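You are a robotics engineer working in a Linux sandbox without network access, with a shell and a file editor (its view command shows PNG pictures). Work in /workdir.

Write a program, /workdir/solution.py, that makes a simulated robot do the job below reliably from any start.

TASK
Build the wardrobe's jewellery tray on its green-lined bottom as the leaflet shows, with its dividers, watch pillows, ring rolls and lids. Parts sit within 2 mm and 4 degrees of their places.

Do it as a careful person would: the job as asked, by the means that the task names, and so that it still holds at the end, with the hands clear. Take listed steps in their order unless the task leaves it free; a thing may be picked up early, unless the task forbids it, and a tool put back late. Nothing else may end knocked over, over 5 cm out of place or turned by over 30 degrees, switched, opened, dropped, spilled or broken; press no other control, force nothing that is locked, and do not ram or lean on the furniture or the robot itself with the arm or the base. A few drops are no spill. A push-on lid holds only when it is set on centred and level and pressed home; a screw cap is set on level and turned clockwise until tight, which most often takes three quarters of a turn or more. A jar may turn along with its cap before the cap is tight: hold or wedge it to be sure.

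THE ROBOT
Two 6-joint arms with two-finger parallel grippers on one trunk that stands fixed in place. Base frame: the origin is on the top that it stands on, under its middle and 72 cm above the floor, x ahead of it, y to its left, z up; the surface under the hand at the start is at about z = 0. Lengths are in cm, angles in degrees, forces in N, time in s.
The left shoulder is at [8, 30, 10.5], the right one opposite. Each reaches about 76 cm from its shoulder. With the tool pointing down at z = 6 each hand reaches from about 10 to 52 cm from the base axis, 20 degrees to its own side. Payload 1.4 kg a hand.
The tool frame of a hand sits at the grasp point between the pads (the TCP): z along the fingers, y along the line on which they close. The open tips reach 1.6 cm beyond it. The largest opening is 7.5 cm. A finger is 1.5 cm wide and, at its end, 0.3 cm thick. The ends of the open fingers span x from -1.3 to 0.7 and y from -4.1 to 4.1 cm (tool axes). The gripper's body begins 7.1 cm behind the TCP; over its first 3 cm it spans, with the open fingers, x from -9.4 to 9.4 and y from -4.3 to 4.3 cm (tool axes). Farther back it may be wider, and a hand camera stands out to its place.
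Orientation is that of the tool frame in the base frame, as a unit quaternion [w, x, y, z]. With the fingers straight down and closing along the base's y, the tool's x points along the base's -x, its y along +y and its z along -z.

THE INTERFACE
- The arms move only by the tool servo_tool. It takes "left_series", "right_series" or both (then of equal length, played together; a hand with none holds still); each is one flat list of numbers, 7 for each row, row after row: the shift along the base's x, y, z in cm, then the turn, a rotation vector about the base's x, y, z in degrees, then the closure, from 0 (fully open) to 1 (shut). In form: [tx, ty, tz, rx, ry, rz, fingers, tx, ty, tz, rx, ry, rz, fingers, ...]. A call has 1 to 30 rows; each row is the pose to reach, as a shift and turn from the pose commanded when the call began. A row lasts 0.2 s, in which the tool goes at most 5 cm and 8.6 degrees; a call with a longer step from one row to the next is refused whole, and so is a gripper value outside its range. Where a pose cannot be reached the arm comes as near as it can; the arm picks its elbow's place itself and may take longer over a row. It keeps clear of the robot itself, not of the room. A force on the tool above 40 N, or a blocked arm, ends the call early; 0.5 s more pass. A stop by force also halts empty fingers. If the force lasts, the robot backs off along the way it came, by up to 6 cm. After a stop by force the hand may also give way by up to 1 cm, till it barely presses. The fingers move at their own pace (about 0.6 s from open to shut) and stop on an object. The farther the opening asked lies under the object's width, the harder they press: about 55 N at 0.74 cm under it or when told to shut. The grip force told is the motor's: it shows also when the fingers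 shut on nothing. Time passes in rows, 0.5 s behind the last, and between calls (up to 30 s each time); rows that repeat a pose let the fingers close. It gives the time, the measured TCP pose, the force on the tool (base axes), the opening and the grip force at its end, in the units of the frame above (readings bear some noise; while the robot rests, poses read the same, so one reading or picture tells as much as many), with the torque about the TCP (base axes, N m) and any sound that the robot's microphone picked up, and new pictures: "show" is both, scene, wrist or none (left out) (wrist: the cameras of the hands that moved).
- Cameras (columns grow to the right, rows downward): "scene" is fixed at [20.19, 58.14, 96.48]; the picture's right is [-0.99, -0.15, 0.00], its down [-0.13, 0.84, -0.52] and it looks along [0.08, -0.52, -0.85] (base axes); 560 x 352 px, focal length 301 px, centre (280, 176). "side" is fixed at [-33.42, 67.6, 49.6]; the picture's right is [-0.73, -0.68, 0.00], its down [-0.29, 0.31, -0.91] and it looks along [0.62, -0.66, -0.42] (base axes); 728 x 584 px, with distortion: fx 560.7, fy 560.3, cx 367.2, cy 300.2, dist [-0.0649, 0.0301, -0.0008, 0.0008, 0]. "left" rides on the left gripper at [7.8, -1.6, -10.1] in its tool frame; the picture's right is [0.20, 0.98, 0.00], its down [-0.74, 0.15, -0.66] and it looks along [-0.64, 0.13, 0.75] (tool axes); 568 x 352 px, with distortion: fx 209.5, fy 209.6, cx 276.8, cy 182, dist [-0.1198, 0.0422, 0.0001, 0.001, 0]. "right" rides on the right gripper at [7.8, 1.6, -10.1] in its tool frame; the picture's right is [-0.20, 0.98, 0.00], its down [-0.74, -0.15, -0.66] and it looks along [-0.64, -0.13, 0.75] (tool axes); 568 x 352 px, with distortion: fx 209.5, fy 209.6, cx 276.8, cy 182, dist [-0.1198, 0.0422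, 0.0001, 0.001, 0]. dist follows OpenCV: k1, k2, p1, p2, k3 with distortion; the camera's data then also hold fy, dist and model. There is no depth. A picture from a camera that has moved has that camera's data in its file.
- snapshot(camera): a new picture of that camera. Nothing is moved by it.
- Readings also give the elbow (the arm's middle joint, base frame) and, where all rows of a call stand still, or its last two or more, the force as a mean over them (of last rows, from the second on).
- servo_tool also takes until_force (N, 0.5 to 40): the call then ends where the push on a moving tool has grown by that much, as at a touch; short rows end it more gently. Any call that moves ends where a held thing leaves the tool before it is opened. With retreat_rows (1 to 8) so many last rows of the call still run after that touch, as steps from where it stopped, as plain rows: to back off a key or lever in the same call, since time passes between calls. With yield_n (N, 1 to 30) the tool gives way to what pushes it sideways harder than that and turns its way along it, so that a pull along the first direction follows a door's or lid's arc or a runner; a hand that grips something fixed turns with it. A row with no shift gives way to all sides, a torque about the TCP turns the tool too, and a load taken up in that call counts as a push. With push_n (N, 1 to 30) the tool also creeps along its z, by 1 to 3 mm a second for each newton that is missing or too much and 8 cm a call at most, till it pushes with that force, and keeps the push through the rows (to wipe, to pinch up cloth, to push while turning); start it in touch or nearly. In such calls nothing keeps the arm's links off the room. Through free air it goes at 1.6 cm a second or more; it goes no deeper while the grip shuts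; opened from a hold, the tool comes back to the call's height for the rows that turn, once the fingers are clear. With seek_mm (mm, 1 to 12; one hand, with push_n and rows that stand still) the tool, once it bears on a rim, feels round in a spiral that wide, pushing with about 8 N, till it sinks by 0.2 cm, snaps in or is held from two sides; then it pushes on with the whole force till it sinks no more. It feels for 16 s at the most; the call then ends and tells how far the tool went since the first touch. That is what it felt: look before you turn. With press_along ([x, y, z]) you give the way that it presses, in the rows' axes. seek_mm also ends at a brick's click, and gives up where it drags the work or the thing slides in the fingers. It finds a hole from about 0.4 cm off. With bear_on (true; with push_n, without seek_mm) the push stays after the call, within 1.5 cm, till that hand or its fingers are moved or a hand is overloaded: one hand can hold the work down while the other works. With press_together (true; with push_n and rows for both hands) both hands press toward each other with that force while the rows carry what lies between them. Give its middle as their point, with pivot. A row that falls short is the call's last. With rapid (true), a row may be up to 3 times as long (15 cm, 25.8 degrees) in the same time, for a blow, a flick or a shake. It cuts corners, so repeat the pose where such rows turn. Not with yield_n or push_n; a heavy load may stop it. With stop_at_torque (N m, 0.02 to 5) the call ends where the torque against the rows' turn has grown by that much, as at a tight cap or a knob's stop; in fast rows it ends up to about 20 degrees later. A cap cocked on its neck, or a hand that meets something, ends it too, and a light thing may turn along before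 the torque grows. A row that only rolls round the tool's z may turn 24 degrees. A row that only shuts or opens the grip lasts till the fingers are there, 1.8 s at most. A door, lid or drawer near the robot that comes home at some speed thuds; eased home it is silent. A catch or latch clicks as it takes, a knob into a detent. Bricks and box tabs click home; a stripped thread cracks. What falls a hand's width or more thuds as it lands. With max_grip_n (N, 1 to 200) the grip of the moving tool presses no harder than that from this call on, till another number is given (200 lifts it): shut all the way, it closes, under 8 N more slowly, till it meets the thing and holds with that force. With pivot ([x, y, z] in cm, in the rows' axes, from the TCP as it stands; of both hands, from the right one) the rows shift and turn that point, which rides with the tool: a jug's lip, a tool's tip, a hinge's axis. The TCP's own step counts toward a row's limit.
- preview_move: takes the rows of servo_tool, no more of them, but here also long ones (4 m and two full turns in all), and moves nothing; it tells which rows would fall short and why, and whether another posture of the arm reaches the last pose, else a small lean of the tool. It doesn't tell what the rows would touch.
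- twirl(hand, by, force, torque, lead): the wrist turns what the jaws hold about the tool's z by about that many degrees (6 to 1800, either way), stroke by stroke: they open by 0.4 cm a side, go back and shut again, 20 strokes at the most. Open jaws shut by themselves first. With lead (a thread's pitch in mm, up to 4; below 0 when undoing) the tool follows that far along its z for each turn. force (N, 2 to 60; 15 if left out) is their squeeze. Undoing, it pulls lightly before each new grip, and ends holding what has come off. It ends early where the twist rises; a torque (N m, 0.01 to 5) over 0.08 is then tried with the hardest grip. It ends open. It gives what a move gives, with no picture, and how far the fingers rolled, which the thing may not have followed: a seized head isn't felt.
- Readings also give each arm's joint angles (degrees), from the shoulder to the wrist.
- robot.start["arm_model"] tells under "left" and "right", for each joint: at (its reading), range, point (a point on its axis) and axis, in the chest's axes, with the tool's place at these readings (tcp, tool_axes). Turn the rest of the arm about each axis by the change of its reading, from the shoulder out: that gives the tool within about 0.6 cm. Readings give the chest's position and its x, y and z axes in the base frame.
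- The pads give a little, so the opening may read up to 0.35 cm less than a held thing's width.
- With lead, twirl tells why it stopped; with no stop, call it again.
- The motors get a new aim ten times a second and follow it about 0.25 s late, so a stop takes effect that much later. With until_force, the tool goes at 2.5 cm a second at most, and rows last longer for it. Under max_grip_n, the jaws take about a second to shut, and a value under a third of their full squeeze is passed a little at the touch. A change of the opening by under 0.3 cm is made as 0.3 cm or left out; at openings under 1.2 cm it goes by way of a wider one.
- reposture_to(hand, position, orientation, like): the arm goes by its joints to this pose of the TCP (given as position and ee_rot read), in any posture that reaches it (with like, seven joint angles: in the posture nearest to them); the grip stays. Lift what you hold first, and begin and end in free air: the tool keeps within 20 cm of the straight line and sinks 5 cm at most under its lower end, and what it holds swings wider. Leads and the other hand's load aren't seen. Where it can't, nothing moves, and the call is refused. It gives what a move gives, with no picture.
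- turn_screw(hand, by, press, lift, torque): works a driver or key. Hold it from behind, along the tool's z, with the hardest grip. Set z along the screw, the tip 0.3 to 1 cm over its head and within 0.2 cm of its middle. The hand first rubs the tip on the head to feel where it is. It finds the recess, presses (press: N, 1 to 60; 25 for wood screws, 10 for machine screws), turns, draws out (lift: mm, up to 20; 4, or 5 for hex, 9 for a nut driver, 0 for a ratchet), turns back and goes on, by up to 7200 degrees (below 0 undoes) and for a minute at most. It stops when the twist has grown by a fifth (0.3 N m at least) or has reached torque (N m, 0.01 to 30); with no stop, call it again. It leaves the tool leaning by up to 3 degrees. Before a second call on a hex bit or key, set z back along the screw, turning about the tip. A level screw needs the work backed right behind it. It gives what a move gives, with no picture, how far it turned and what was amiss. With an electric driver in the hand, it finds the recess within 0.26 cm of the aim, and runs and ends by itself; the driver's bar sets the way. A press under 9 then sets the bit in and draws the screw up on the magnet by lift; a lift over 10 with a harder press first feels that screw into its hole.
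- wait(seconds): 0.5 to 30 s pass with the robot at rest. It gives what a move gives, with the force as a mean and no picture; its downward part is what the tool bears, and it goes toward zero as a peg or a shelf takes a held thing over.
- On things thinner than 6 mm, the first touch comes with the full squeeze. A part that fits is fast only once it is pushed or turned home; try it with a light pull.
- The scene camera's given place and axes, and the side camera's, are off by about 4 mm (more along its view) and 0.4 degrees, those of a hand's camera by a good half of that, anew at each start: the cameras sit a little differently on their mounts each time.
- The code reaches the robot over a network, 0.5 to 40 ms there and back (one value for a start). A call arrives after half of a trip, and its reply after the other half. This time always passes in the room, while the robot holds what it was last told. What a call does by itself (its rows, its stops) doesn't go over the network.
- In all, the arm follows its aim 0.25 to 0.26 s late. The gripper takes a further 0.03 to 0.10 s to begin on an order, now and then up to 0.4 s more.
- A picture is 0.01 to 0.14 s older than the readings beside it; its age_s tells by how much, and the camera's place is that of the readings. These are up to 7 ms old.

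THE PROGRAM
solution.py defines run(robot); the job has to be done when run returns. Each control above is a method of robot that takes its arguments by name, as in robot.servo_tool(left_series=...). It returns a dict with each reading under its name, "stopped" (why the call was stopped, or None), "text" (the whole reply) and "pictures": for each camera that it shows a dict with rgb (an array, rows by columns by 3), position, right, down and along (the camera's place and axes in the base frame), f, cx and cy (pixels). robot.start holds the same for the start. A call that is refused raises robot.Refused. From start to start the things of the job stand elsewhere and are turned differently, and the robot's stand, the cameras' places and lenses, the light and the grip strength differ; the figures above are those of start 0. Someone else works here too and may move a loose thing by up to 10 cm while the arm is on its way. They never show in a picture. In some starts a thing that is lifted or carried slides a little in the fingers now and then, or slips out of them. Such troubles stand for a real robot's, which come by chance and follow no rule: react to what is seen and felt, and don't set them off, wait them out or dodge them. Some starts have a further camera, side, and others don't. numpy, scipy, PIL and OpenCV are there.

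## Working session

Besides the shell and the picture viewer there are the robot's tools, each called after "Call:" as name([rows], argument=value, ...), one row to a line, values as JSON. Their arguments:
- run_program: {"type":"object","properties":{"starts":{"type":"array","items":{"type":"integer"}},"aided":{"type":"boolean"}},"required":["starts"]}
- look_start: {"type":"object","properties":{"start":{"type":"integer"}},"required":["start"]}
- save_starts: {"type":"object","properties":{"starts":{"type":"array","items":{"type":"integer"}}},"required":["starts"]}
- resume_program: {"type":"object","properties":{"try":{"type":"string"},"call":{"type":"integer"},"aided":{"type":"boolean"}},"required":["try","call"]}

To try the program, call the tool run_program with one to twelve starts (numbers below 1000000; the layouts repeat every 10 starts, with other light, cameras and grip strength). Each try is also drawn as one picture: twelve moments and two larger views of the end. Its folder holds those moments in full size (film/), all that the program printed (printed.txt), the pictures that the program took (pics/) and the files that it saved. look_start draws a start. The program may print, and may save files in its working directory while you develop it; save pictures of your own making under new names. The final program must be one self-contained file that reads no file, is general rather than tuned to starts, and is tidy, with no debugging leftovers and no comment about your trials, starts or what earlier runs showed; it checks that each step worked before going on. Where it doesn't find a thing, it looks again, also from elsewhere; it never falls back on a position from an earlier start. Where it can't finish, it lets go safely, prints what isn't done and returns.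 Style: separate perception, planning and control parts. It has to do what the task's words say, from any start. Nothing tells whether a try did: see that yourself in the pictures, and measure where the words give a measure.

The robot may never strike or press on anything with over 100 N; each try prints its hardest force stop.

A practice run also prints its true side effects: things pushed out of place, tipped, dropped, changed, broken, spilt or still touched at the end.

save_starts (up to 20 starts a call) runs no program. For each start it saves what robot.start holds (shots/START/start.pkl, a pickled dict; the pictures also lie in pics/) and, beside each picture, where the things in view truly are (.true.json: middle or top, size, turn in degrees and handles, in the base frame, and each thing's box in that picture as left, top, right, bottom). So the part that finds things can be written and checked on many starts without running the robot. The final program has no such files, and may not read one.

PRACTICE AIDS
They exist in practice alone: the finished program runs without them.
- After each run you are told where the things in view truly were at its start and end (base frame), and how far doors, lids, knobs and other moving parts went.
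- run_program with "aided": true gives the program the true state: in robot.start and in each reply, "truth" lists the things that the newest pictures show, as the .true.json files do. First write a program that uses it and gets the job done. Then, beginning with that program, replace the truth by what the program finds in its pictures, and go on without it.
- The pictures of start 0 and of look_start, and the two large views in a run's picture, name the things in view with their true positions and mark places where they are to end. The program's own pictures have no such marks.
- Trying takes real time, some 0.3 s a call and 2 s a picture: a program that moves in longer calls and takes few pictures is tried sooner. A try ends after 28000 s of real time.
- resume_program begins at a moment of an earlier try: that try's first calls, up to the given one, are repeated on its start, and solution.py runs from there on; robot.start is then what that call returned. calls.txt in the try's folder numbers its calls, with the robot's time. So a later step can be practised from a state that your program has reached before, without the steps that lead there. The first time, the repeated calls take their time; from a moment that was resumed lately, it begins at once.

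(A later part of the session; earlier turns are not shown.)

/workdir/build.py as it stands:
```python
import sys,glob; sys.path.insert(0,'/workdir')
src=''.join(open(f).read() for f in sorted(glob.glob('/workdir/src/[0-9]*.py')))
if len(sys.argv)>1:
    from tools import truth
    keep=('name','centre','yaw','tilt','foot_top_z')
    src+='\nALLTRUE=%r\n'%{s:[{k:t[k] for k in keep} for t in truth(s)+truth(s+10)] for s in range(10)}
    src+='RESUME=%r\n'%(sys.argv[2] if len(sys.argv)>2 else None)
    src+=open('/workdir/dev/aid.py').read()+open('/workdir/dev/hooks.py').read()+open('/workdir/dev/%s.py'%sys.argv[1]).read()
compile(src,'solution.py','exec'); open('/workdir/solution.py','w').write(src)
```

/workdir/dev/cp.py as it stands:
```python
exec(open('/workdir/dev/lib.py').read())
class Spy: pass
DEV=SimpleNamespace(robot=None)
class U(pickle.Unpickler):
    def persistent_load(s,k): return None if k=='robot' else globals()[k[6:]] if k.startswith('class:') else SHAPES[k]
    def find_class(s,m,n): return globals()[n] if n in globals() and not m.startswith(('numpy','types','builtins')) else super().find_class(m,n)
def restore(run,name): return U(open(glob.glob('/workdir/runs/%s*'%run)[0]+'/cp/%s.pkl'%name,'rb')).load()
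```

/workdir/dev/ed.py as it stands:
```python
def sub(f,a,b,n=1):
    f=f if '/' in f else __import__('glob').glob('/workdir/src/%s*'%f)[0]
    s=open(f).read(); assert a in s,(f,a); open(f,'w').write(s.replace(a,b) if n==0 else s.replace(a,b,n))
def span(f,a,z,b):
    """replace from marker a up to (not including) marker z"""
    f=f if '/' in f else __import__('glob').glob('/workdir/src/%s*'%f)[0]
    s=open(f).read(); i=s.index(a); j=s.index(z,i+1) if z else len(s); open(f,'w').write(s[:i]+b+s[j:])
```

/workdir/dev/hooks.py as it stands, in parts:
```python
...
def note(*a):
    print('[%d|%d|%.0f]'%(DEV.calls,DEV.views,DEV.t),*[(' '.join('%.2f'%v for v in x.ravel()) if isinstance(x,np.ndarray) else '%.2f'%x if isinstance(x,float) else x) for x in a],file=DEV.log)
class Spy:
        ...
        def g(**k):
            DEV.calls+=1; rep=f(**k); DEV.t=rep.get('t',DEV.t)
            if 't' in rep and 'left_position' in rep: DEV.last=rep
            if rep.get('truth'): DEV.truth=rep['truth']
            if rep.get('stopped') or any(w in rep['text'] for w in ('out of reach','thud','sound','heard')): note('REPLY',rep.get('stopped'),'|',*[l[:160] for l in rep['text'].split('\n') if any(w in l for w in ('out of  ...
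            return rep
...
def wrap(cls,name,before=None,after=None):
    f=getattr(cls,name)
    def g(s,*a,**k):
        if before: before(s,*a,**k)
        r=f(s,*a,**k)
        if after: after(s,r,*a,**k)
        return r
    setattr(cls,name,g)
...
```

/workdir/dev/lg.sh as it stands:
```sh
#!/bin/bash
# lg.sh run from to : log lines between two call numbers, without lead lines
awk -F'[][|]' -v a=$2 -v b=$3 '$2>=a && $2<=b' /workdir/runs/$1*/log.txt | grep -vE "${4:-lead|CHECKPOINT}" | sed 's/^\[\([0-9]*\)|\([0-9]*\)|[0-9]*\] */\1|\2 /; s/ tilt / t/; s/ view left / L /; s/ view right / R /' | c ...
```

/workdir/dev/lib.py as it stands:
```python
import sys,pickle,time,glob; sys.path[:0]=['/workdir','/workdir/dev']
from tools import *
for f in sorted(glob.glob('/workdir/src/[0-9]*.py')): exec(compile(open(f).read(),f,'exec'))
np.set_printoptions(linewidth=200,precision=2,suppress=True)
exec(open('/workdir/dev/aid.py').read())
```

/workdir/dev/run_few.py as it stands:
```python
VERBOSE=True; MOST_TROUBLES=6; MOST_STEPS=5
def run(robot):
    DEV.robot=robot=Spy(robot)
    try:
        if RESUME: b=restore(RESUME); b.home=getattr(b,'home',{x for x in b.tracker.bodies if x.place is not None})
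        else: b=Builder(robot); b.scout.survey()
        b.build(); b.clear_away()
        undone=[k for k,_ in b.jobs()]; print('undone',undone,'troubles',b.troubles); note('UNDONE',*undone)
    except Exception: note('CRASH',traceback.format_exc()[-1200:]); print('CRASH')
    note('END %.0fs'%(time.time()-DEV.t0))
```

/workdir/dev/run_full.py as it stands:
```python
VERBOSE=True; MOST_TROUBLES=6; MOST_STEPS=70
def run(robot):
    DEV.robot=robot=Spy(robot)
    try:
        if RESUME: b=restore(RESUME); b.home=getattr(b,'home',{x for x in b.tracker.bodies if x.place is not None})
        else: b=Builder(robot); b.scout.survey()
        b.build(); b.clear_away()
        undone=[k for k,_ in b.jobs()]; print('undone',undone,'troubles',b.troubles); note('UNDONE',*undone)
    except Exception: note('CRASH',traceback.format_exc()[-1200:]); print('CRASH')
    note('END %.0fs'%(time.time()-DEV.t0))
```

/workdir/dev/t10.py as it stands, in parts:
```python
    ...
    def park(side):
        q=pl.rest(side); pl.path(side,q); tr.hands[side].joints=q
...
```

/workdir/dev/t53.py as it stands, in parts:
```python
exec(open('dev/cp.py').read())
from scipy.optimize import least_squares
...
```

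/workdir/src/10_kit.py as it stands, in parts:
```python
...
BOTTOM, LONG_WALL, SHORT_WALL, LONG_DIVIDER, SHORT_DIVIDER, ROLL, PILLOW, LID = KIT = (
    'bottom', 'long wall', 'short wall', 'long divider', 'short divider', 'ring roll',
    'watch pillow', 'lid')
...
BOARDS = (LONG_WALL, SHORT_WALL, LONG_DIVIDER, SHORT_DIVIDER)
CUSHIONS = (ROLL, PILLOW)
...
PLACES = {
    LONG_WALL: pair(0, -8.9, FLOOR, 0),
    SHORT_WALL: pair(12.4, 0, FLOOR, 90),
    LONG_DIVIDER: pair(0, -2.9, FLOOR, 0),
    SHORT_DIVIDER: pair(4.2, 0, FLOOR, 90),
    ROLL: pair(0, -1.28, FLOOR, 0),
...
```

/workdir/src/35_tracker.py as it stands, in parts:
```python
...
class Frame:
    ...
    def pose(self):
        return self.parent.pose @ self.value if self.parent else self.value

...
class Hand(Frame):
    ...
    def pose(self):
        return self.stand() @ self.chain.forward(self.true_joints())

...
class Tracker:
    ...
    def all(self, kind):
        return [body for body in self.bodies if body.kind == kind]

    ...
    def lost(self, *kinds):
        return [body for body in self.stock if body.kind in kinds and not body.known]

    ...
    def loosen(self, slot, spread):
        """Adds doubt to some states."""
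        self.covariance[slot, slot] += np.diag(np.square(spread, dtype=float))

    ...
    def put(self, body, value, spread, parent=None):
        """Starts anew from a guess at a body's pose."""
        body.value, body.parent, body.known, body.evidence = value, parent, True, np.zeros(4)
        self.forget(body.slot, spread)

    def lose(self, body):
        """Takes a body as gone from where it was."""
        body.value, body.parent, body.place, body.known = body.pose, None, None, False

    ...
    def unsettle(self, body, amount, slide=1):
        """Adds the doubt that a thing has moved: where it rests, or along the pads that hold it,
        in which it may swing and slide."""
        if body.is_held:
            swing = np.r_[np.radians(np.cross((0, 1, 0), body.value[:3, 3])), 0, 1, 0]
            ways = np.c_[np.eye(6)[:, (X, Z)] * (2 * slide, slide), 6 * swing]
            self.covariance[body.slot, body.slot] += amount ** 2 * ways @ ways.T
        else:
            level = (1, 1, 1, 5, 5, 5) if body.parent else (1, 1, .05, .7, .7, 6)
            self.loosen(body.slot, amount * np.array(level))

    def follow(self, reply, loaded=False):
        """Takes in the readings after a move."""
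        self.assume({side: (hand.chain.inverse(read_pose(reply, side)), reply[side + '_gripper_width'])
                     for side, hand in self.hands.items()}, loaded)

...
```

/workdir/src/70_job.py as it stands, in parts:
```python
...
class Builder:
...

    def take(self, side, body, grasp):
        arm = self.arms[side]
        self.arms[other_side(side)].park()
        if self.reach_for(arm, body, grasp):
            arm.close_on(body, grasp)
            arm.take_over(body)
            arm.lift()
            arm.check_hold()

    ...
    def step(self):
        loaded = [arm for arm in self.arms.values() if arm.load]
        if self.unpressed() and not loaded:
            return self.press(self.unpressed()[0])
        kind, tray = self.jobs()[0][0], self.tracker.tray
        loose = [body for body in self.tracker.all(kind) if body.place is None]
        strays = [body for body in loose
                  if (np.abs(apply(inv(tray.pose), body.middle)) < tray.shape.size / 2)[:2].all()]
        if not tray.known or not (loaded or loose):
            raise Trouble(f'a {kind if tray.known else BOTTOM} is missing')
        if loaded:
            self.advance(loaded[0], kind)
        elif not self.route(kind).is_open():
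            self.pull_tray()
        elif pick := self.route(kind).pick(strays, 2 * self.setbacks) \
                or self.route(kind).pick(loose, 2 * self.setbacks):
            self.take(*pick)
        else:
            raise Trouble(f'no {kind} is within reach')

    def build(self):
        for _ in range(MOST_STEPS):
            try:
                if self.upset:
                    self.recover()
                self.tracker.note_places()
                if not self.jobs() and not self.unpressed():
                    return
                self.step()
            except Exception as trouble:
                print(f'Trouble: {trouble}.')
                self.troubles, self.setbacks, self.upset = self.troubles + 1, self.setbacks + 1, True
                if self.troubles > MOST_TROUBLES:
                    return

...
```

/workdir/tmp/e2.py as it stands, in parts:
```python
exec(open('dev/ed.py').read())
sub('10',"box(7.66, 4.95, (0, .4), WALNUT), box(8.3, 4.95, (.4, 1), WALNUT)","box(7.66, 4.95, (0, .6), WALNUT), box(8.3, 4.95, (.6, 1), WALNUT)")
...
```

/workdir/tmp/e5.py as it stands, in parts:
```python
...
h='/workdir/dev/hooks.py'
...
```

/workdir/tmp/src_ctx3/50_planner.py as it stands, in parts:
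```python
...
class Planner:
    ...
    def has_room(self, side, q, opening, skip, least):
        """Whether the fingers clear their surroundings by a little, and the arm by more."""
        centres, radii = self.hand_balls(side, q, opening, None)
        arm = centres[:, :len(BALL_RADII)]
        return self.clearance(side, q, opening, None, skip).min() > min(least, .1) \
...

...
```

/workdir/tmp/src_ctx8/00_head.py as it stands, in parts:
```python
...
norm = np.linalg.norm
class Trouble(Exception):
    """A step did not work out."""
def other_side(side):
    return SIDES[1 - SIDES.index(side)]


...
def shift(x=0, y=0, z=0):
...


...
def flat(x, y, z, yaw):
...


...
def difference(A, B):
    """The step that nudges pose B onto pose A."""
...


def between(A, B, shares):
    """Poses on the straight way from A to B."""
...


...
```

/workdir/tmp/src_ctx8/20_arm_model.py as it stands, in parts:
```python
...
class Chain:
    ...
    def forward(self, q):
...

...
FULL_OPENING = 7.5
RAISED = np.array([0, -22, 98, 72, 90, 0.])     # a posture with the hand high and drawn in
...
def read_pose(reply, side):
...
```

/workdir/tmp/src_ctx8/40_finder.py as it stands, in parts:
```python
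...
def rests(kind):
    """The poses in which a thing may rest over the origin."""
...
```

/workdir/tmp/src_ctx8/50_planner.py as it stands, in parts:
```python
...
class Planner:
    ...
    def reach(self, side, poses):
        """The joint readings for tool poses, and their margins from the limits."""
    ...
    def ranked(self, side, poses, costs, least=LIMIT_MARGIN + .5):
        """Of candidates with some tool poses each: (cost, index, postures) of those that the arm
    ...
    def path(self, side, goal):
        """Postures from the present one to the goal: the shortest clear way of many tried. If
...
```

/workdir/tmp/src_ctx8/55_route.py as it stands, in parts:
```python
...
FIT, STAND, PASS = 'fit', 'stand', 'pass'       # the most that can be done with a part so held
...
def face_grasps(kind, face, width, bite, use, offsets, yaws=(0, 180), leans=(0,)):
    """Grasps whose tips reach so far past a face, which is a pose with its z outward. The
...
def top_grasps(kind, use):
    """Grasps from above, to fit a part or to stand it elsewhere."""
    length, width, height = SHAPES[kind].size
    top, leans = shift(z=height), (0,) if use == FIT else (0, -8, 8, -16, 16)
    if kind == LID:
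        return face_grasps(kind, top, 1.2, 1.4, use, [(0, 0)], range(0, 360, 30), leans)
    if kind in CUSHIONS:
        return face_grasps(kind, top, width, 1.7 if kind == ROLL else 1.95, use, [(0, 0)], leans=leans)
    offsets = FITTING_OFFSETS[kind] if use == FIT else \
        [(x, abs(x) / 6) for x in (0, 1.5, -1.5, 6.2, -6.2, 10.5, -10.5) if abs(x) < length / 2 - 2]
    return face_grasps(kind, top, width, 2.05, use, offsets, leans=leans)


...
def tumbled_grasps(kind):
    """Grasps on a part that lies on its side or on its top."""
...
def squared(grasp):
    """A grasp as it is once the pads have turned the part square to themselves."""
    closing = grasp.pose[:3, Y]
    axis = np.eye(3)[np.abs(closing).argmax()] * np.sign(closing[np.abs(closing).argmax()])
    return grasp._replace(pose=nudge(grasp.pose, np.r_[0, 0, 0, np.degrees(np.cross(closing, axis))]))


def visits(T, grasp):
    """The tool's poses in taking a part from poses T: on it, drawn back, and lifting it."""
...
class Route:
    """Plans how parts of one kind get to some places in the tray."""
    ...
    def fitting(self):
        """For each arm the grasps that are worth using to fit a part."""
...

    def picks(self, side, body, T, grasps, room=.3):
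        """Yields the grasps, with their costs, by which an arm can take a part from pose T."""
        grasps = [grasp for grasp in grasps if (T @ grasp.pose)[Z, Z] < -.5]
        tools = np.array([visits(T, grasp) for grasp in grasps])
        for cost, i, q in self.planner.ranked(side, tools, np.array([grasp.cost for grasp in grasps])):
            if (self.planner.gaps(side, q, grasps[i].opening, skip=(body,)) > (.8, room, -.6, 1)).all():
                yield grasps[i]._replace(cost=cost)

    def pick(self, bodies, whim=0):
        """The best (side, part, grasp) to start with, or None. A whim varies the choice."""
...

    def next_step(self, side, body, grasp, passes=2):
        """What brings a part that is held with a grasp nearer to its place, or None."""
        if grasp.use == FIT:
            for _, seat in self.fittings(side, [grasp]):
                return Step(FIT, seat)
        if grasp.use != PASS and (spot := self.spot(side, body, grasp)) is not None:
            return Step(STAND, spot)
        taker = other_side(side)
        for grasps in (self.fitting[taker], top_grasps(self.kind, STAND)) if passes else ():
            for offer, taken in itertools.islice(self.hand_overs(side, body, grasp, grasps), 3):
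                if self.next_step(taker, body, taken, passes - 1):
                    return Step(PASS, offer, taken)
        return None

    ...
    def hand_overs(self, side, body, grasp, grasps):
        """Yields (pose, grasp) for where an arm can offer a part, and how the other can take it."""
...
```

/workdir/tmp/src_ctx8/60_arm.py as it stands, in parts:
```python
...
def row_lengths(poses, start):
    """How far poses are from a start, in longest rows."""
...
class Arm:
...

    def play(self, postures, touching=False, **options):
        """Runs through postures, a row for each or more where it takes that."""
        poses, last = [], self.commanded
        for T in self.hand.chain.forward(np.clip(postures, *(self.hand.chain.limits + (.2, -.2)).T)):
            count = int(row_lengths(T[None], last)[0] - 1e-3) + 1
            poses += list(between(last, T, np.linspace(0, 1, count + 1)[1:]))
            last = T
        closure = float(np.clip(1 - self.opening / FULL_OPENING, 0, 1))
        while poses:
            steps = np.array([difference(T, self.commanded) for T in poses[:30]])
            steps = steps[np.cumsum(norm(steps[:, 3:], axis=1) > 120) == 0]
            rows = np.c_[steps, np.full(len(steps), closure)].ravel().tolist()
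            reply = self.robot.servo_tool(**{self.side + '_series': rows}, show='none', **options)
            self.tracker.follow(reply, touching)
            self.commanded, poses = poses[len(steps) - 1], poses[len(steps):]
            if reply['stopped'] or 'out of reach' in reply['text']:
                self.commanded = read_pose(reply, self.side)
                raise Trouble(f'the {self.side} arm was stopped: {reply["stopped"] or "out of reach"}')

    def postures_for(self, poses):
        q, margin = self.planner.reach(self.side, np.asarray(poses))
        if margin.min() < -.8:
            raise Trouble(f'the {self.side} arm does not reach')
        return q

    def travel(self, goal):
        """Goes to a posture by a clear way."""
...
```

```bash
cd /workdir; cat > tmp/e3.py <<'EOF'
exec(open('dev/ed.py').read())
sub('55','''    """A grasp as it is once the pads have turned the part square to themselves."""
    closing = grasp.pose[:3, Y]
''','''    """A grasp as it is once the pads have turned a thin part square to themselves."""
    if grasp.width > 2:
        return grasp
    closing = grasp.pose[:3, Y]
''')
sub('55','''        return face_grasps(kind, top, width, 1.7 if kind == ROLL else 1.95, use, [(0, 0)], leans=leans)
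''','''        offsets = [(0, 0)] + [(-2, 3), (2, 3)] * (use != FIT)
        return face_grasps(kind, top, width, 1.7 if kind == ROLL else 1.95, use, offsets, leans=leans)
''')
sub('35','''            self.covariance[body.slot, body.slot] += amount ** 2 * ways @ ways.T
''','''            self.covariance[body.slot, body.slot] += amount ** 2 * ways @ ways.T
            self.loosen(body.slot, amount * np.array([0, .2, 0, 8, 0, 4]) * (body.kind in CUSHIONS))
''')
span('55','    def picks(self','    def next_step(','''    def picks(self, side, body, T, grasps, room=.3, elbow_room=1):
        """Yields the grasps, with their costs, by which an arm can take a part from pose T."""
        grasps = [grasp for grasp in grasps if (T @ grasp.pose)[Z, Z] < -.5]
        tools = np.array([visits(T, grasp) for grasp in grasps])
        for cost, i, q in self.planner.ranked(side, tools, np.array([grasp.cost for grasp in grasps])):
            gaps = self.planner.gaps(side, q, grasps[i].opening, skip=(body,)).min(0)
            if (gaps > (.8, room, -.6, elbow_room)).all():
                yield grasps[i]._replace(cost=cost + 2 * max(0, 1 - gaps[3]))

    def choices(self, bodies, whim=0):
        """Yields the (side, part, grasp) to start with, the best first. A whim varies the order."""
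        def options(grasps_of, count, *rooms):
            found = [(grasp.cost + whim * self.planner.rng.random(), side, body, grasp)
                     for body in bodies for side in SIDES for grasp in itertools.islice(
                         self.picks(side, body, body.pose, grasps_of(side, body), *rooms), count)]
            return [option[1:] for option in sorted(found, key=lambda option: option[0])]

        def any_grasps(_, body):
            grasps = top_grasps(self.kind, STAND) + tumbled_grasps(self.kind)
            in_slot = self.kind in BOARDS and body.pose[Z, 3] > .5
            return [g for g in grasps if not in_slot or abs(g.pose[Z, Y]) < .1 or g.use == PASS]

        for demands in ((5, .3, 1), (8, -.1, 1), (20, -.1, -3)):
            yield from options(lambda side, _: self.fitting[side], *demands)
            for side, body, grasp in options(any_grasps, *demands):
                if self.next_step(side, body, squared(grasp)):
                    yield side, body, grasp

''')
span('60','    def play(self','    def postures_for(','''    def series(self, poses, opening):
        """The rows that lead from the commanded pose through some poses."""
        closure = np.clip(1 - opening / FULL_OPENING, 0, 1)
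        rows = [np.r_[difference(T, self.commanded), closure] for T in poses]
        return {self.side + '_series': np.ravel(rows).tolist()}

    def play(self, postures, touching=False, **options):
        """Runs through postures, a row for each or more where it takes that."""
        poses, last = [], self.commanded
        for T in self.hand.chain.forward(np.clip(postures, *(self.hand.chain.limits + (.2, -.2)).T)):
            count = int(row_lengths(T[None], last)[0] - 1e-3) + 1
            poses += list(between(last, T, np.linspace(0, 1, count + 1)[1:]))
            last = T
        while poses:
            turns = [norm(difference(T, self.commanded)[3:]) for T in poses[:30]]
            count = (np.maximum.accumulate(turns) < 120).sum()
            reply = self.robot.servo_tool(**self.series(poses[:count], self.opening), show='none',
                                          **options)
            self.tracker.follow(reply, touching)
            self.commanded, poses = poses[count - 1], poses[count:]
            if reply['stopped'] or 'out of reach' in reply['text']:
                self.commanded = read_pose(reply, self.side)
                raise Trouble(f'the {self.side} arm was stopped: {reply["stopped"] or "out of reach"}')

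    def would_pass(self, postures, opening):
        """Whether the robot says that it would let the arm go to and through some postures."""
        way = self.planner.path(self.side, postures[0])
        way = np.vstack([way[np.linspace(0, len(way) - 1, 20).astype(int)], postures[1:]])
        reply = self.robot.preview_move(**self.series(self.hand.chain.forward(way), opening))
        return 'fall short' not in reply['text']

''')
sub('70','''    def take(self, side, body, grasp):
''','''    def has_room(self, side, body, grasp):
        """Whether a hand can come down on a part and lift it. Near the robot's own foot only
        the robot can tell."""
        arm, tool = self.arms[side], body.pose @ grasp.pose
        before, inward = tool @ shift(z=-grasp.depth), (arm.hand.chain.base - tool[:3, 3])[:2]
        q, margin = self.planner.reach(side, shift(*.7 * inward / norm(inward)) @ np.array(
            [shift(z=5) @ before, before, tool, shift(z=3.5) @ tool, shift(z=7) @ tool]))
        q = q[margin > 0]
        if not len(q) or self.planner.gaps(side, q, grasp.opening)[:, 3].min() > 2:
            return True
        self.arms[other_side(side)].park()
        arm.travel(np.r_[np.clip(q[0, 0], -75, 75), RAISED[1:]])
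        return arm.would_pass(q, grasp.opening)

    def take(self, side, body, grasp):
''')
span('70',"        elif pick := self.route(kind).pick(strays","    def build(",'''        else:
            route, whim = self.route(kind), 2 * self.setbacks
            for choice in itertools.chain(route.choices(strays, whim), route.choices(loose, whim)):
                if self.has_room(*choice):
                    return self.take(*choice)
            raise Trouble(f'no {kind} is within reach')

''')
EOF
python tmp/e3.py; python build.py; grep -n "\.pick(" src/*.py dev/t10.py; cat > dev/t54.py <<'EOF'
exec(open('dev/cp.py').read())
b=restore('023_start78','0526')[0]; tr=b.tracker; pl=b.planner
body=[x for x in tr.all(PILLOW) if x.place is None][0]
print(body.pose.round(2))
def trial(kind,body):
    t=time.time(); r=Route(pl,b.finder.bare_table,kind,PLACES[kind]); c=next(r.choices([body]),None)
    if c:
        s=r.next_step(c[0],body,squared(c[2])); print(kind,c[0],c[2].use,c[2].pose[:3,3].round(1),s.action,s.pose[:3,3].round(),s.grasp and (s.grasp.use,s.grasp.pose[:3,3].round(1)),'%.0fs'%(time.time()-t))
    else: print(kind,'none','%.0fs'%(time.time()-t))
trial(PILLOW,body)
tr.lose(body)
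roll=tr.lost(ROLL)[0]
for yaw in (0,50,100):
    tr.put(roll,flat(42,42,0,yaw)@rests(ROLL)[1],np.zeros(6)); trial(ROLL,roll)
EOF
python dev/t54.py
```

```text
dev/t10.py:33:                p=R.pick([b for b in tr.all(kind) if b.place is None])
[[ 0.97 -0.   -0.25 38.2 ]
 [ 0.25 -0.    0.97 43.02]
 [-0.   -1.   -0.    2.45]
 [ 0.    0.    0.    1.  ]]
watch pillow left pass [ 2.  -2.2  1.9] pass [29. -7. 14.] ('stand', array([-2. ,  0. ,  3.4])) 3sTraceback (most recent call last):
  File "/workdir/dev/t54.py", line 12, in <module>
    roll=tr.lost(ROLL)[0]
         ~~~~~~~~~~~~~^^^
IndexError: list index out of range
```

```bash
cd /workdir; sed -i 's/roll=tr.lost(ROLL)\[0\]/roll=tr.all(ROLL)[0]; tr.lose(roll)/' dev/t54.py; python dev/t54.py | tail -3; sed -i 's/p=R.pick(\(\[b for b in tr.all(kind) if b.place is None\]\))/p=next(R.choices(\1),None)/' dev/t10.py; sed -i "s/b=restore(RESUME); b.home=.*/b=restore(RESUME); b.troubles=0/" dev/run_full.py dev/run_few.py; cat >> dev/hooks.py <<'EOF'
wrap(Arm,'would_pass',after=lambda s,r,*a:note('  PREVIEW',r))
EOF
python build.py run_full /workdir/runs/023_start78/cp/0526.pkl
```

```text
ring roll none 31s
ring roll none 24s
ring roll left pass [-2.   0.9  1.6] pass [18. -3. 17.] ('stand', array([ 2. , -0. ,  3.1])) 1s
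```

Call:
resume_program(try="023_start78", call=526, aided=true)

```text
start 78: the program ran to its end; ended at 1705 s after 191 calls; force stops 0; side effects: none; picture: runs/025_start78/film.png
truly, at the start (base frame, cm): lined tray bottom middle [26.5, 22.7, 1.2], turned 86.0 degrees; long tray wall middle [8.7, 52.5, 2.3], turned 55.0 degrees; short tray wall middle [25.9, 2.3, 3.2], turned -176.0 degrees; long divider middle [31.0, 56.9, 2.7], turned -98.0 degrees; short divider middle [26.4, -6.7, 2.7], turned 4.0 degrees; watch pillow middle [43.2, 55.2, 1.9], turned -92.0 degrees; ring roll middle [30.9, -23.0, 1.6], turned -39.0 degrees; cell lid middle [43.5, 3.0, 1.3], turned -90.0 degrees; long tray wall middle [53.4, 37.3, 2.3], turned 96.0 degrees; short tray wall middle [26.2, -2.2, 3.2], turned 4.0 degrees; long divider middle [35.4, 56.2, 2.7], turned -98.0 degrees; short divider middle [26.7, -11.2, 2.7], turned 4.0 degrees; watch pillow middle [60.9, 51.3, 1.9], turned -114.0 degrees; ring roll middle [41.9, -28.8, 1.6], turned -38.0 degrees; cell lid middle [43.4, -10.5, 1.3], turned -96.0 degrees; long board holder middle [28.7, 57.2, 1.1], turned -98.0 degrees
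truly, at the end (base frame, cm): lined tray bottom middle [26.1, 22.6, 1.2], turned 84.0 degrees; long tray wall middle [35.0, 21.7, 3.5], turned 84.0 degrees; short tray wall middle [27.3, 35.0, 3.5], turned 174.0 degrees; long divider middle [29.0, 22.3, 3.0], turned 85.0 degrees; short divider middle [25.7, 18.4, 3.0], turned -6.0 degrees; watch pillow middle [25.4, 14.4, 3.1], turned 85.0 degrees; ring roll middle [25.0, 22.8, 2.8], turned 85.0 degrees; cell lid middle [31.9, 22.1, 5.5], turned -96.0 degrees; long tray wall middle [17.3, 23.5, 3.5], turned -96.0 degrees; short tray wall middle [24.9, 10.3, 3.5], turned -6.0 degrees; long divider middle [23.2, 22.9, 3.0], turned 84.0 degrees; short divider middle [26.5, 26.8, 3.0], turned 174.0 degrees; watch pillow middle [26.9, 30.7, 3.1], turned -96.0 degrees; ring roll middle [27.5, 22.5, 2.8], turned 85.0 degrees; cell lid middle [20.4, 23.3, 5.5], turned -96.0 degrees; long board holder middle [28.6, 57.3, 1.1], turned -98.0 degrees
truly, parts that move: brown sample box right side turns from 90 (shut) to 0 (open) degrees: 0 at the start, 0 to 0 on the way, 0 at the end
Trouble: the fingers missed the watch pillow.
Trouble: the fingers missed the watch pillow.
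Trouble: the left arm was stopped: stopped in row 11 (left hand): the held thing left the tool; the commanded pose is now the measured one.
undone [] troubles 3
```

```bash
cd /workdir; dev/lg.sh 025_start78 526 700 "CHECKPOINT|lead" 150 | head -70
```

```text
526|206 TAKE watch pillow left 37.72 44.86 2.45 pass t0 at 2.00 -2.15 1.90
528|207 L wpi  62/0.37,22/0.57 62/0.54,21/0.50 moved 0.71 8.4 T(-0.6 0.7 0.3 t139) |
530|208 L wpi  65/0.50,23/0.41 65/0.50,23/0.44 moved 0.14 0.1 T(-0.4 0.7 0.3 t139) |
532|209 L wpi  69/0.35,24/0.45 66/0.40,25/0.54 moved 0.26 0.3 T(-0.3 -0.1 0.2 t149) |
534|210 L wpi  47/0.49,25/0.51 50/0.47,25/0.48 moved 0.32 0.2 T(-0.3 -0.5 0.1 t151) |
536|211 L wpi  68/0.40,23/0.49 68/0.41,23/0.48 moved 0.02 0.1 T(-0.3 -0.5 0.1 t152) |
537|211 TROUBLE the fingers missed the watch pillow
537|211 RECOVER
551|216 sift 5 wpi0.58/179
551|216 FOUND wpi(38,45,2.5)~ lli(44,-10,1.3) lli(44,3,1.4) bbo(26,23,1.2) lho(29,57,1.3) sho(26,-4,1.1) lle(63,-8,11.8)
551|216 TAKE watch pillow left 37.66 44.57 2.46 pass t0 at 2.00 -2.15 1.90
553|217 L wpi  45/0.65,21/0.62 63/0.50,22/0.43 moved 0.44 0.5 T(-0.2 -0.6 0.1 t152) |
555|218 L wpi  66/0.46,24/0.52 64/0.44,23/0.45 moved 0.10 0.2 T(-0.2 -0.6 0.1 t152) |
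557|219 L wpi  69/0.39,25/0.41 69/0.39,25/0.42 moved 0.27 0.3 T(-0.3 -0.5 0.2 t146) |
558|219 TROUBLE the fingers missed the watch pillow
558|219 RECOVER
571|224 sift 5 rro0.62/5 wpi0.63/142
571|224 FOUND wpi(38,45,2.5)~ lli(44,-10,1.3) lli(44,3,1.4) bbo(26,23,1.2) lho(29,57,1.3) sho(26,-4,1.1) lle(63,-8,11.8)
571|224 TAKE watch pillow left 37.64 44.77 2.48 pass t0 at 2.00 -2.15 1.90
573|225 L wpi  60/0.48,21/0.59 63/0.52,22/0.46 moved 0.30 0.4 T(-0.2 -0.7 0.2 t150) |
575|226 L wpi  66/0.47,24/0.54 66/0.46,25/0.52 moved 0.08 0.2 T(-0.3 -0.6 0.2 t150) |
577|227 L wpi  62/0.10,24/0.23 69/0.43,24/0.36 moved 0.64 3.1 T(-0.3 -0.5 0.3 t136) |
579|228 L wpi  68/0.46,23/0.46 69/0.46,24/0.47 moved 0.07 0.2 T(-0.3 -0.5 0.3 t135) |
580|228 gripped 4.52
581|228 REPLY stopped in row 11 (left hand): the held thing left the tool; the commanded pose is now the measured one |
581|228 TROUBLE the left arm was stopped: stopped in row 11 (left hand): the held thing left the tool; the commanded pose is now the measured one
581|228 RECOVER
595|233 sift 5 rro0.62/5 LOST:wpi0.63/142
595|233 sift 5 rro0.60/5
595|233 FOUND wpi(38,44,2.6)~ lli(44,-10,1.3) lli(44,3,1.4) bbo(26,23,1.2) lho(29,57,1.3) sho(26,-4,1.1) lle(63,-8,11.8)
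595|233 TAKE watch pillow left 38.17 43.54 2.56 pass t0 at 2.00 -2.15 1.90
597|234 L wpi  62/0.94,22/0.94 moved 0.01 0.2 T(-0.2 -0.0 -0.1 t90) | bbo0.5
599|235 L wpi  64/0.94,22/0.90 moved 0.01 0.3 T(-0.2 -0.0 -0.1 t90) |
601|236 L wpi  69/0.96,24/0.96 moved 0.02 0.1 T(-0.1 -0.0 -0.1 t90) | bbo0.6
602|236 gripped 3.77
604|237 L wpi H 52/0.95,23/0.94 moved 0.07 0.4 T(-0.1 -0.1 -0.1 t90) |
604|237 PASS 29.04 -7.28 13.57 stand
608|238 L wpi H 53/0.81,23/0.90 moved 0.11 0.4 T(-0.2 -0.0 0.1 t22) |
610|239 R wpi H 41/0.96,12/0.97 moved 0.03 1.0 T(-0.2 -0.0 0.1 t22) |
612|240 R wpi H 41/0.96,12/0.96 moved 0.00 0.3 T(-0.2 0.0 0.1 t22) |
614|241 R wpi H 31/0.94,10/0.98 moved 0.00 0.1 T(-0.2 0.0 0.1 t22) |
615|241 gripped 4.96
618|242 R wpi H 39/0.96,16/0.95 moved 0.03 0.5 T(-0.2 -0.1 0.1 t22) |
620|242 STAND 11.88 -5.89 0.00 -98.87
622|243 R wpi H 56/0.97,33/0.97 moved 0.03 0.2 T(-0.3 -0.1 0.0 t1) |
624|244 R wpi H 57/0.97,33/0.97 moved 0.01 0.2 T(-0.2 -0.1 0.1 t0) |
628|245 R wpi  71/0.95,30/0.92 moved 0.02 0.1 T(-0.3 -0.1 0.0 t0) |
628|245 TAKE watch pillow left 11.89 -5.68 1.90 fit t9 at 0.00 0.00 3.40
633|246 L wpi  71/0.96,28/0.93 moved 0.06 0.2 T(-0.3 -0.1 0.0 t0) |
635|247 L wpi  78/0.95,26/0.93 moved 0.02 0.0 T(-0.3 -0.1 0.0 t0) |
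637|248 L wpi  81/0.89,26/0.80 moved 0.01 0.1 T(-0.3 -0.1 0.0 t0) |
638|248 gripped 4.96
640|249 L wpi H 52/0.93,24/0.95 moved 0.01 0.4 T(-0.3 -0.1 -0.0 t1) |
643|250 L wpi H 49/0.95,25/0.94 moved 0.04 0.4 T(-0.2 -0.1 -0.1 t1) | rro0.3 rro0.2
645|251 L wpi H 40/0.94,16/0.89 moved 0.01 0.1 T(-0.1 -0.1 -0.1 t0) | rro0.3 rro0.2
647|252 L wpi H 47/0.89,23/0.83 moved 0.01 0.1 T(-0.2 -0.1 -0.0 t1) | rro0.2 rro0.2
649|253 L wpi H 26/0.83,3/0.54 moved 0.02 0.0 T(-0.2 -0.1 -0.1 t1) | rro0.2 rro0.4 bbo0.5
649|253 lower 0 1.95 ok
649|253 RELEASE watch pillow -0.05 -0.11 1.90 -0.88 0.14 -0.17
652|253 PRESS watch pillow
654|254 L bbo  43/0.71,19/0.78 moved 0.03 0.2 T(-0.2 -0.1 -0.0 t0) | rro0.4
656|255 L bbo  51/0.67,20/0.67 46/0.67,20/0.67 moved 0.02 0.1 T(-0.2 -0.1 -0.0 t0) | rro0.3
657|255 press 4.66
658|256 L bbo  50/0.68,20/0.73 50/0.67,20/0.73 moved 0.01 0.0 T(-0.2 -0.1 -0.0 t0) | rro0.5 rro0.2 wpi0.4
659|256 PLACED lwa 0.04 ok; lwa 0.03 ok; swa 0.03 ok; swa 0.09 ok; ldi 0.03 ok; ldi 0.05 ok; sdi 0.04 ok; sdi 0.02 ok; rro 0.08 ok; rro 0.07 ok; wpi 0
659|256 TAKE lid left 43.81 3.07 1.38 fit t0 at 0.00 0.00 2.75
661|257 L lli  90/0.89,26/0.92 moved 0.09 0.2 T(-0.4 -0.1 -0.1 t0) |
663|258 L lli  76/0.86,22/0.90 moved 0.01 0.0 T(-0.4 -0.1 -0.1 t0) |
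665|259 L lli  74/0.89,20/0.92 moved 0.01 0.1 T(-0.4 -0.1 -0.1 t0) |
667|260 L lli  72/0.85,20/0.86 moved 0.01 0.0 T(-0.4 -0.1 -0.1 t0) | sho0.6
```

```bash
cd /workdir; cat > dev/t55.py <<'EOF'
exec(open('dev/cp.py').read())
b=restore('023_start78','0526')[0]; tr=b.tracker; pl=b.planner
tr.lose([x for x in tr.all(PILLOW) if x.place is None][0])
roll=tr.all(ROLL)[0]; tr.lose(roll)
tr.put(roll,flat(42,42,0,0)@rests(ROLL)[1],np.zeros(6))
r=Route(pl,b.finder.bare_table,ROLL,PLACES[ROLL])
ok={tuple(g.pose.ravel()) for g in r.picks('left',roll,roll.pose,tumbled_grasps(ROLL),-.1)}
for g in tumbled_grasps(ROLL):
    T=roll.pose@g.pose
    if T[Z,Z]<-.5:
        t=time.time(); h=next(r.hand_overs('left',roll,g,top_grasps(ROLL,STAND)),None)
        print(g.pose[:3,3].round(1),'x',T[:3,X].round(1),'z',T[:3,Z].round(1),'pick' if tuple(g.pose.ravel()) in ok else '','HO %s %s'%(h[1].pose[:3,3].round(1),h[1].pose[:3,Z].round(1)) if h else '','%.1f'%(time.time()-t))
EOF
python dev/t55.py
```

```text
[0.  0.9 1.6] x [1. 0. 0.] z [ 0. -0. -1.]   0.9
[0.  0.9 1.6] x [1.  0.  0.2] z [ 0.2 -0.  -1. ]   1.2
[0.  0.9 1.6] x [ 1.   0.  -0.2] z [-0.2 -0.  -1. ]   0.6
[0.  0.9 1.6] x [0.9 0.  0.3] z [ 0.3 -0.  -0.9]   1.2
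[0.  0.9 1.6] x [ 0.9  0.  -0.3] z [-0.3 -0.  -0.9]   0.4
[0.  0.9 1.6] x [0.9 0.  0.5] z [ 0.5 -0.  -0.9]   1.1
[0.  0.9 1.6] x [ 0.9  0.  -0.5] z [-0.5 -0.  -0.9]   0.3
[0.  0.9 1.6] x [0.8 0.  0.6] z [ 0.6 -0.  -0.8]   1.1
[2.  0.9 1.6] x [1. 0. 0.] z [ 0. -0. -1.]   0.8
[2.  0.9 1.6] x [1.  0.  0.2] z [ 0.2 -0.  -1. ]   1.1
[2.  0.9 1.6] x [ 1.   0.  -0.2] z [-0.2 -0.  -1. ]   0.5
[2.  0.9 1.6] x [0.9 0.  0.3] z [ 0.3 -0.  -0.9]   1.1
[2.  0.9 1.6] x [ 0.9  0.  -0.3] z [-0.3 -0.  -0.9]   0.4
[2.  0.9 1.6] x [0.9 0.  0.5] z [ 0.5 -0.  -0.9]   1.2
[2.  0.9 1.6] x [ 0.9  0.  -0.5] z [-0.5 -0.  -0.9]   0.2
[2.  0.9 1.6] x [0.8 0.  0.6] z [ 0.6 -0.  -0.8]   1.1
[-2.   0.9  1.6] x [1. 0. 0.] z [ 0. -0. -1.]  HO [ 2.  -0.   3.1] [ 0.  0. -1.] 0.5
[-2.   0.9  1.6] x [1.  0.  0.2] z [ 0.2 -0.  -1. ]  HO [ 2.  -0.   3.1] [ 0.  0. -1.] 0.6
[-2.   0.9  1.6] x [ 1.   0.  -0.2] z [-0.2 -0.  -1. ]   0.6
[-2.   0.9  1.6] x [0.9 0.  0.3] z [ 0.3 -0.  -0.9]  HO [ 2.  -0.   3.1] [ 0.  0. -1.] 0.6
[-2.   0.9  1.6] x [ 0.9  0.  -0.3] z [-0.3 -0.  -0.9]   0.4
[-2.   0.9  1.6] x [0.9 0.  0.5] z [ 0.5 -0.  -0.9]  HO [ 2.  -0.   3.1] [ 0.  0. -1.] 0.7
[-2.   0.9  1.6] x [ 0.9  0.  -0.5] z [-0.5 -0.  -0.9]   0.3
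[-2.   0.9  1.6] x [0.8 0.  0.6] z [ 0.6 -0.  -0.8]  HO [ 2.  -0.   3.1] [ 0.  0. -1.] 0.7
[0.  0.9 1.6] x [-1.  0. -0.] z [ 0.  0. -1.] pick  1.1
[0.  0.9 1.6] x [-1.   0.   0.2] z [-0.2  0.  -1. ] pick  1.1
[0.  0.9 1.6] x [-1.   0.  -0.2] z [ 0.2  0.  -1. ] pick  1.1
[0.  0.9 1.6] x [-0.9  0.   0.3] z [-0.3  0.  -0.9]   1.0
[0.  0.9 1.6] x [-0.9  0.  -0.3] z [ 0.3  0.  -0.9] pick  1.1
[0.  0.9 1.6] x [-0.9  0.   0.5] z [-0.5  0.  -0.9]   0.8
[0.  0.9 1.6] x [-0.9  0.  -0.5] z [ 0.5  0.  -0.9] pick  1.1
[0.  0.9 1.6] x [-0.8  0.   0.6] z [-0.6  0.  -0.8]   0.6
[-2.   0.9  1.6] x [-1.  0. -0.] z [ 0.  0. -1.] pick  1.1
[-2.   0.9  1.6] x [-1.   0.   0.2] z [-0.2  0.  -1. ] pick  1.1
[-2.   0.9  1.6] x [-1.   0.  -0.2] z [ 0.2  0.  -1. ] pick  1.1
[-2.   0.9  1.6] x [-0.9  0.   0.3] z [-0.3  0.  -0.9]   1.0
[-2.   0.9  1.6] x [-0.9  0.  -0.3] z [ 0.3  0.  -0.9] pick  1.1
[-2.   0.9  1.6] x [-0.9  0.   0.5] z [-0.5  0.  -0.9]   0.9
[-2.   0.9  1.6] x [-0.9  0.  -0.5] z [ 0.5  0.  -0.9] pick  1.1
[-2.   0.9  1.6] x [-0.8  0.   0.6] z [-0.6  0.  -0.8]   0.7
[2.  0.9 1.6] x [-1.  0. -0.] z [ 0.  0. -1.] pick  1.1
[2.  0.9 1.6] x [-1.   0.   0.2] z [-0.2  0.  -1. ]   1.1
[2.  0.9 1.6] x [-1.   0.  -0.2] z [ 0.2  0.  -1. ] pick  1.1
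[2.  0.9 1.6] x [-0.9  0.   0.3] z [-0.3  0.  -0.9]  HO [-2.   0.   3.1] [ 0.5  0.  -0.9] 0.7
[2.  0.9 1.6] x [-0.9  0.  -0.3] z [ 0.3  0.  -0.9] pick  1.1
[2.  0.9 1.6] x [-0.9  0.   0.5] z [-0.5  0.  -0.9]  HO [-2.   0.   3.1] [ 0.2 -0.  -1. ] 0.5
[2.  0.9 1.6] x [-0.9  0.  -0.5] z [ 0.5  0.  -0.9] pick  1.1
[2.  0.9 1.6] x [-0.8  0.   0.6] z [-0.6  0.  -0.8]  HO [-2.   0.   3.1] [ 0.2 -0.  -1. ] 0.4
```

```bash
cd /workdir && ls && wc -l src/*.py && ls runs | tail -12 && cat build.py
```

```text
body.py
build.py
dev
exlib.py
exlib2.py
kin.py
log.txt
pics
runs
shots
solution.py
src
start0
tmp
tools.py
   115 src/00_head.py
   219 src/10_kit.py
   126 src/20_arm_model.py
   232 src/30_pictures.py
   429 src/35_tracker.py
   370 src/40_finder.py
   170 src/50_planner.py
   242 src/55_route.py
   189 src/60_arm.py
   217 src/65_fitting.py
   330 src/70_job.py
  2639 total
020_start79
021_start79
022_start79
023_start70
023_start71
023_start72
023_start73
023_start76
023_start77
023_start78
024_start60
025_start78
import sys,glob; sys.path.insert(0,'/workdir')
src=''.join(open(f).read() for f in sorted(glob.glob('/workdir/src/[0-9]*.py')))
if len(sys.argv)>1:
    from tools import truth
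    keep=('name','centre','yaw','tilt','foot_top_z')
    src+='\nALLTRUE=%r\n'%{s:[{k:t[k] for k in keep} for t in truth(s)+truth(s+10)] for s in range(10)}
    src+='RESUME=%r\n'%(sys.argv[2] if len(sys.argv)>2 else None)
    src+=open('/workdir/dev/aid.py').read()+open('/workdir/dev/hooks.py').read()+open('/workdir/dev/%s.py'%sys.argv[1]).read()
compile(src,'solution.py','exec'); open('/workdir/solution.py','w').write(src)
```

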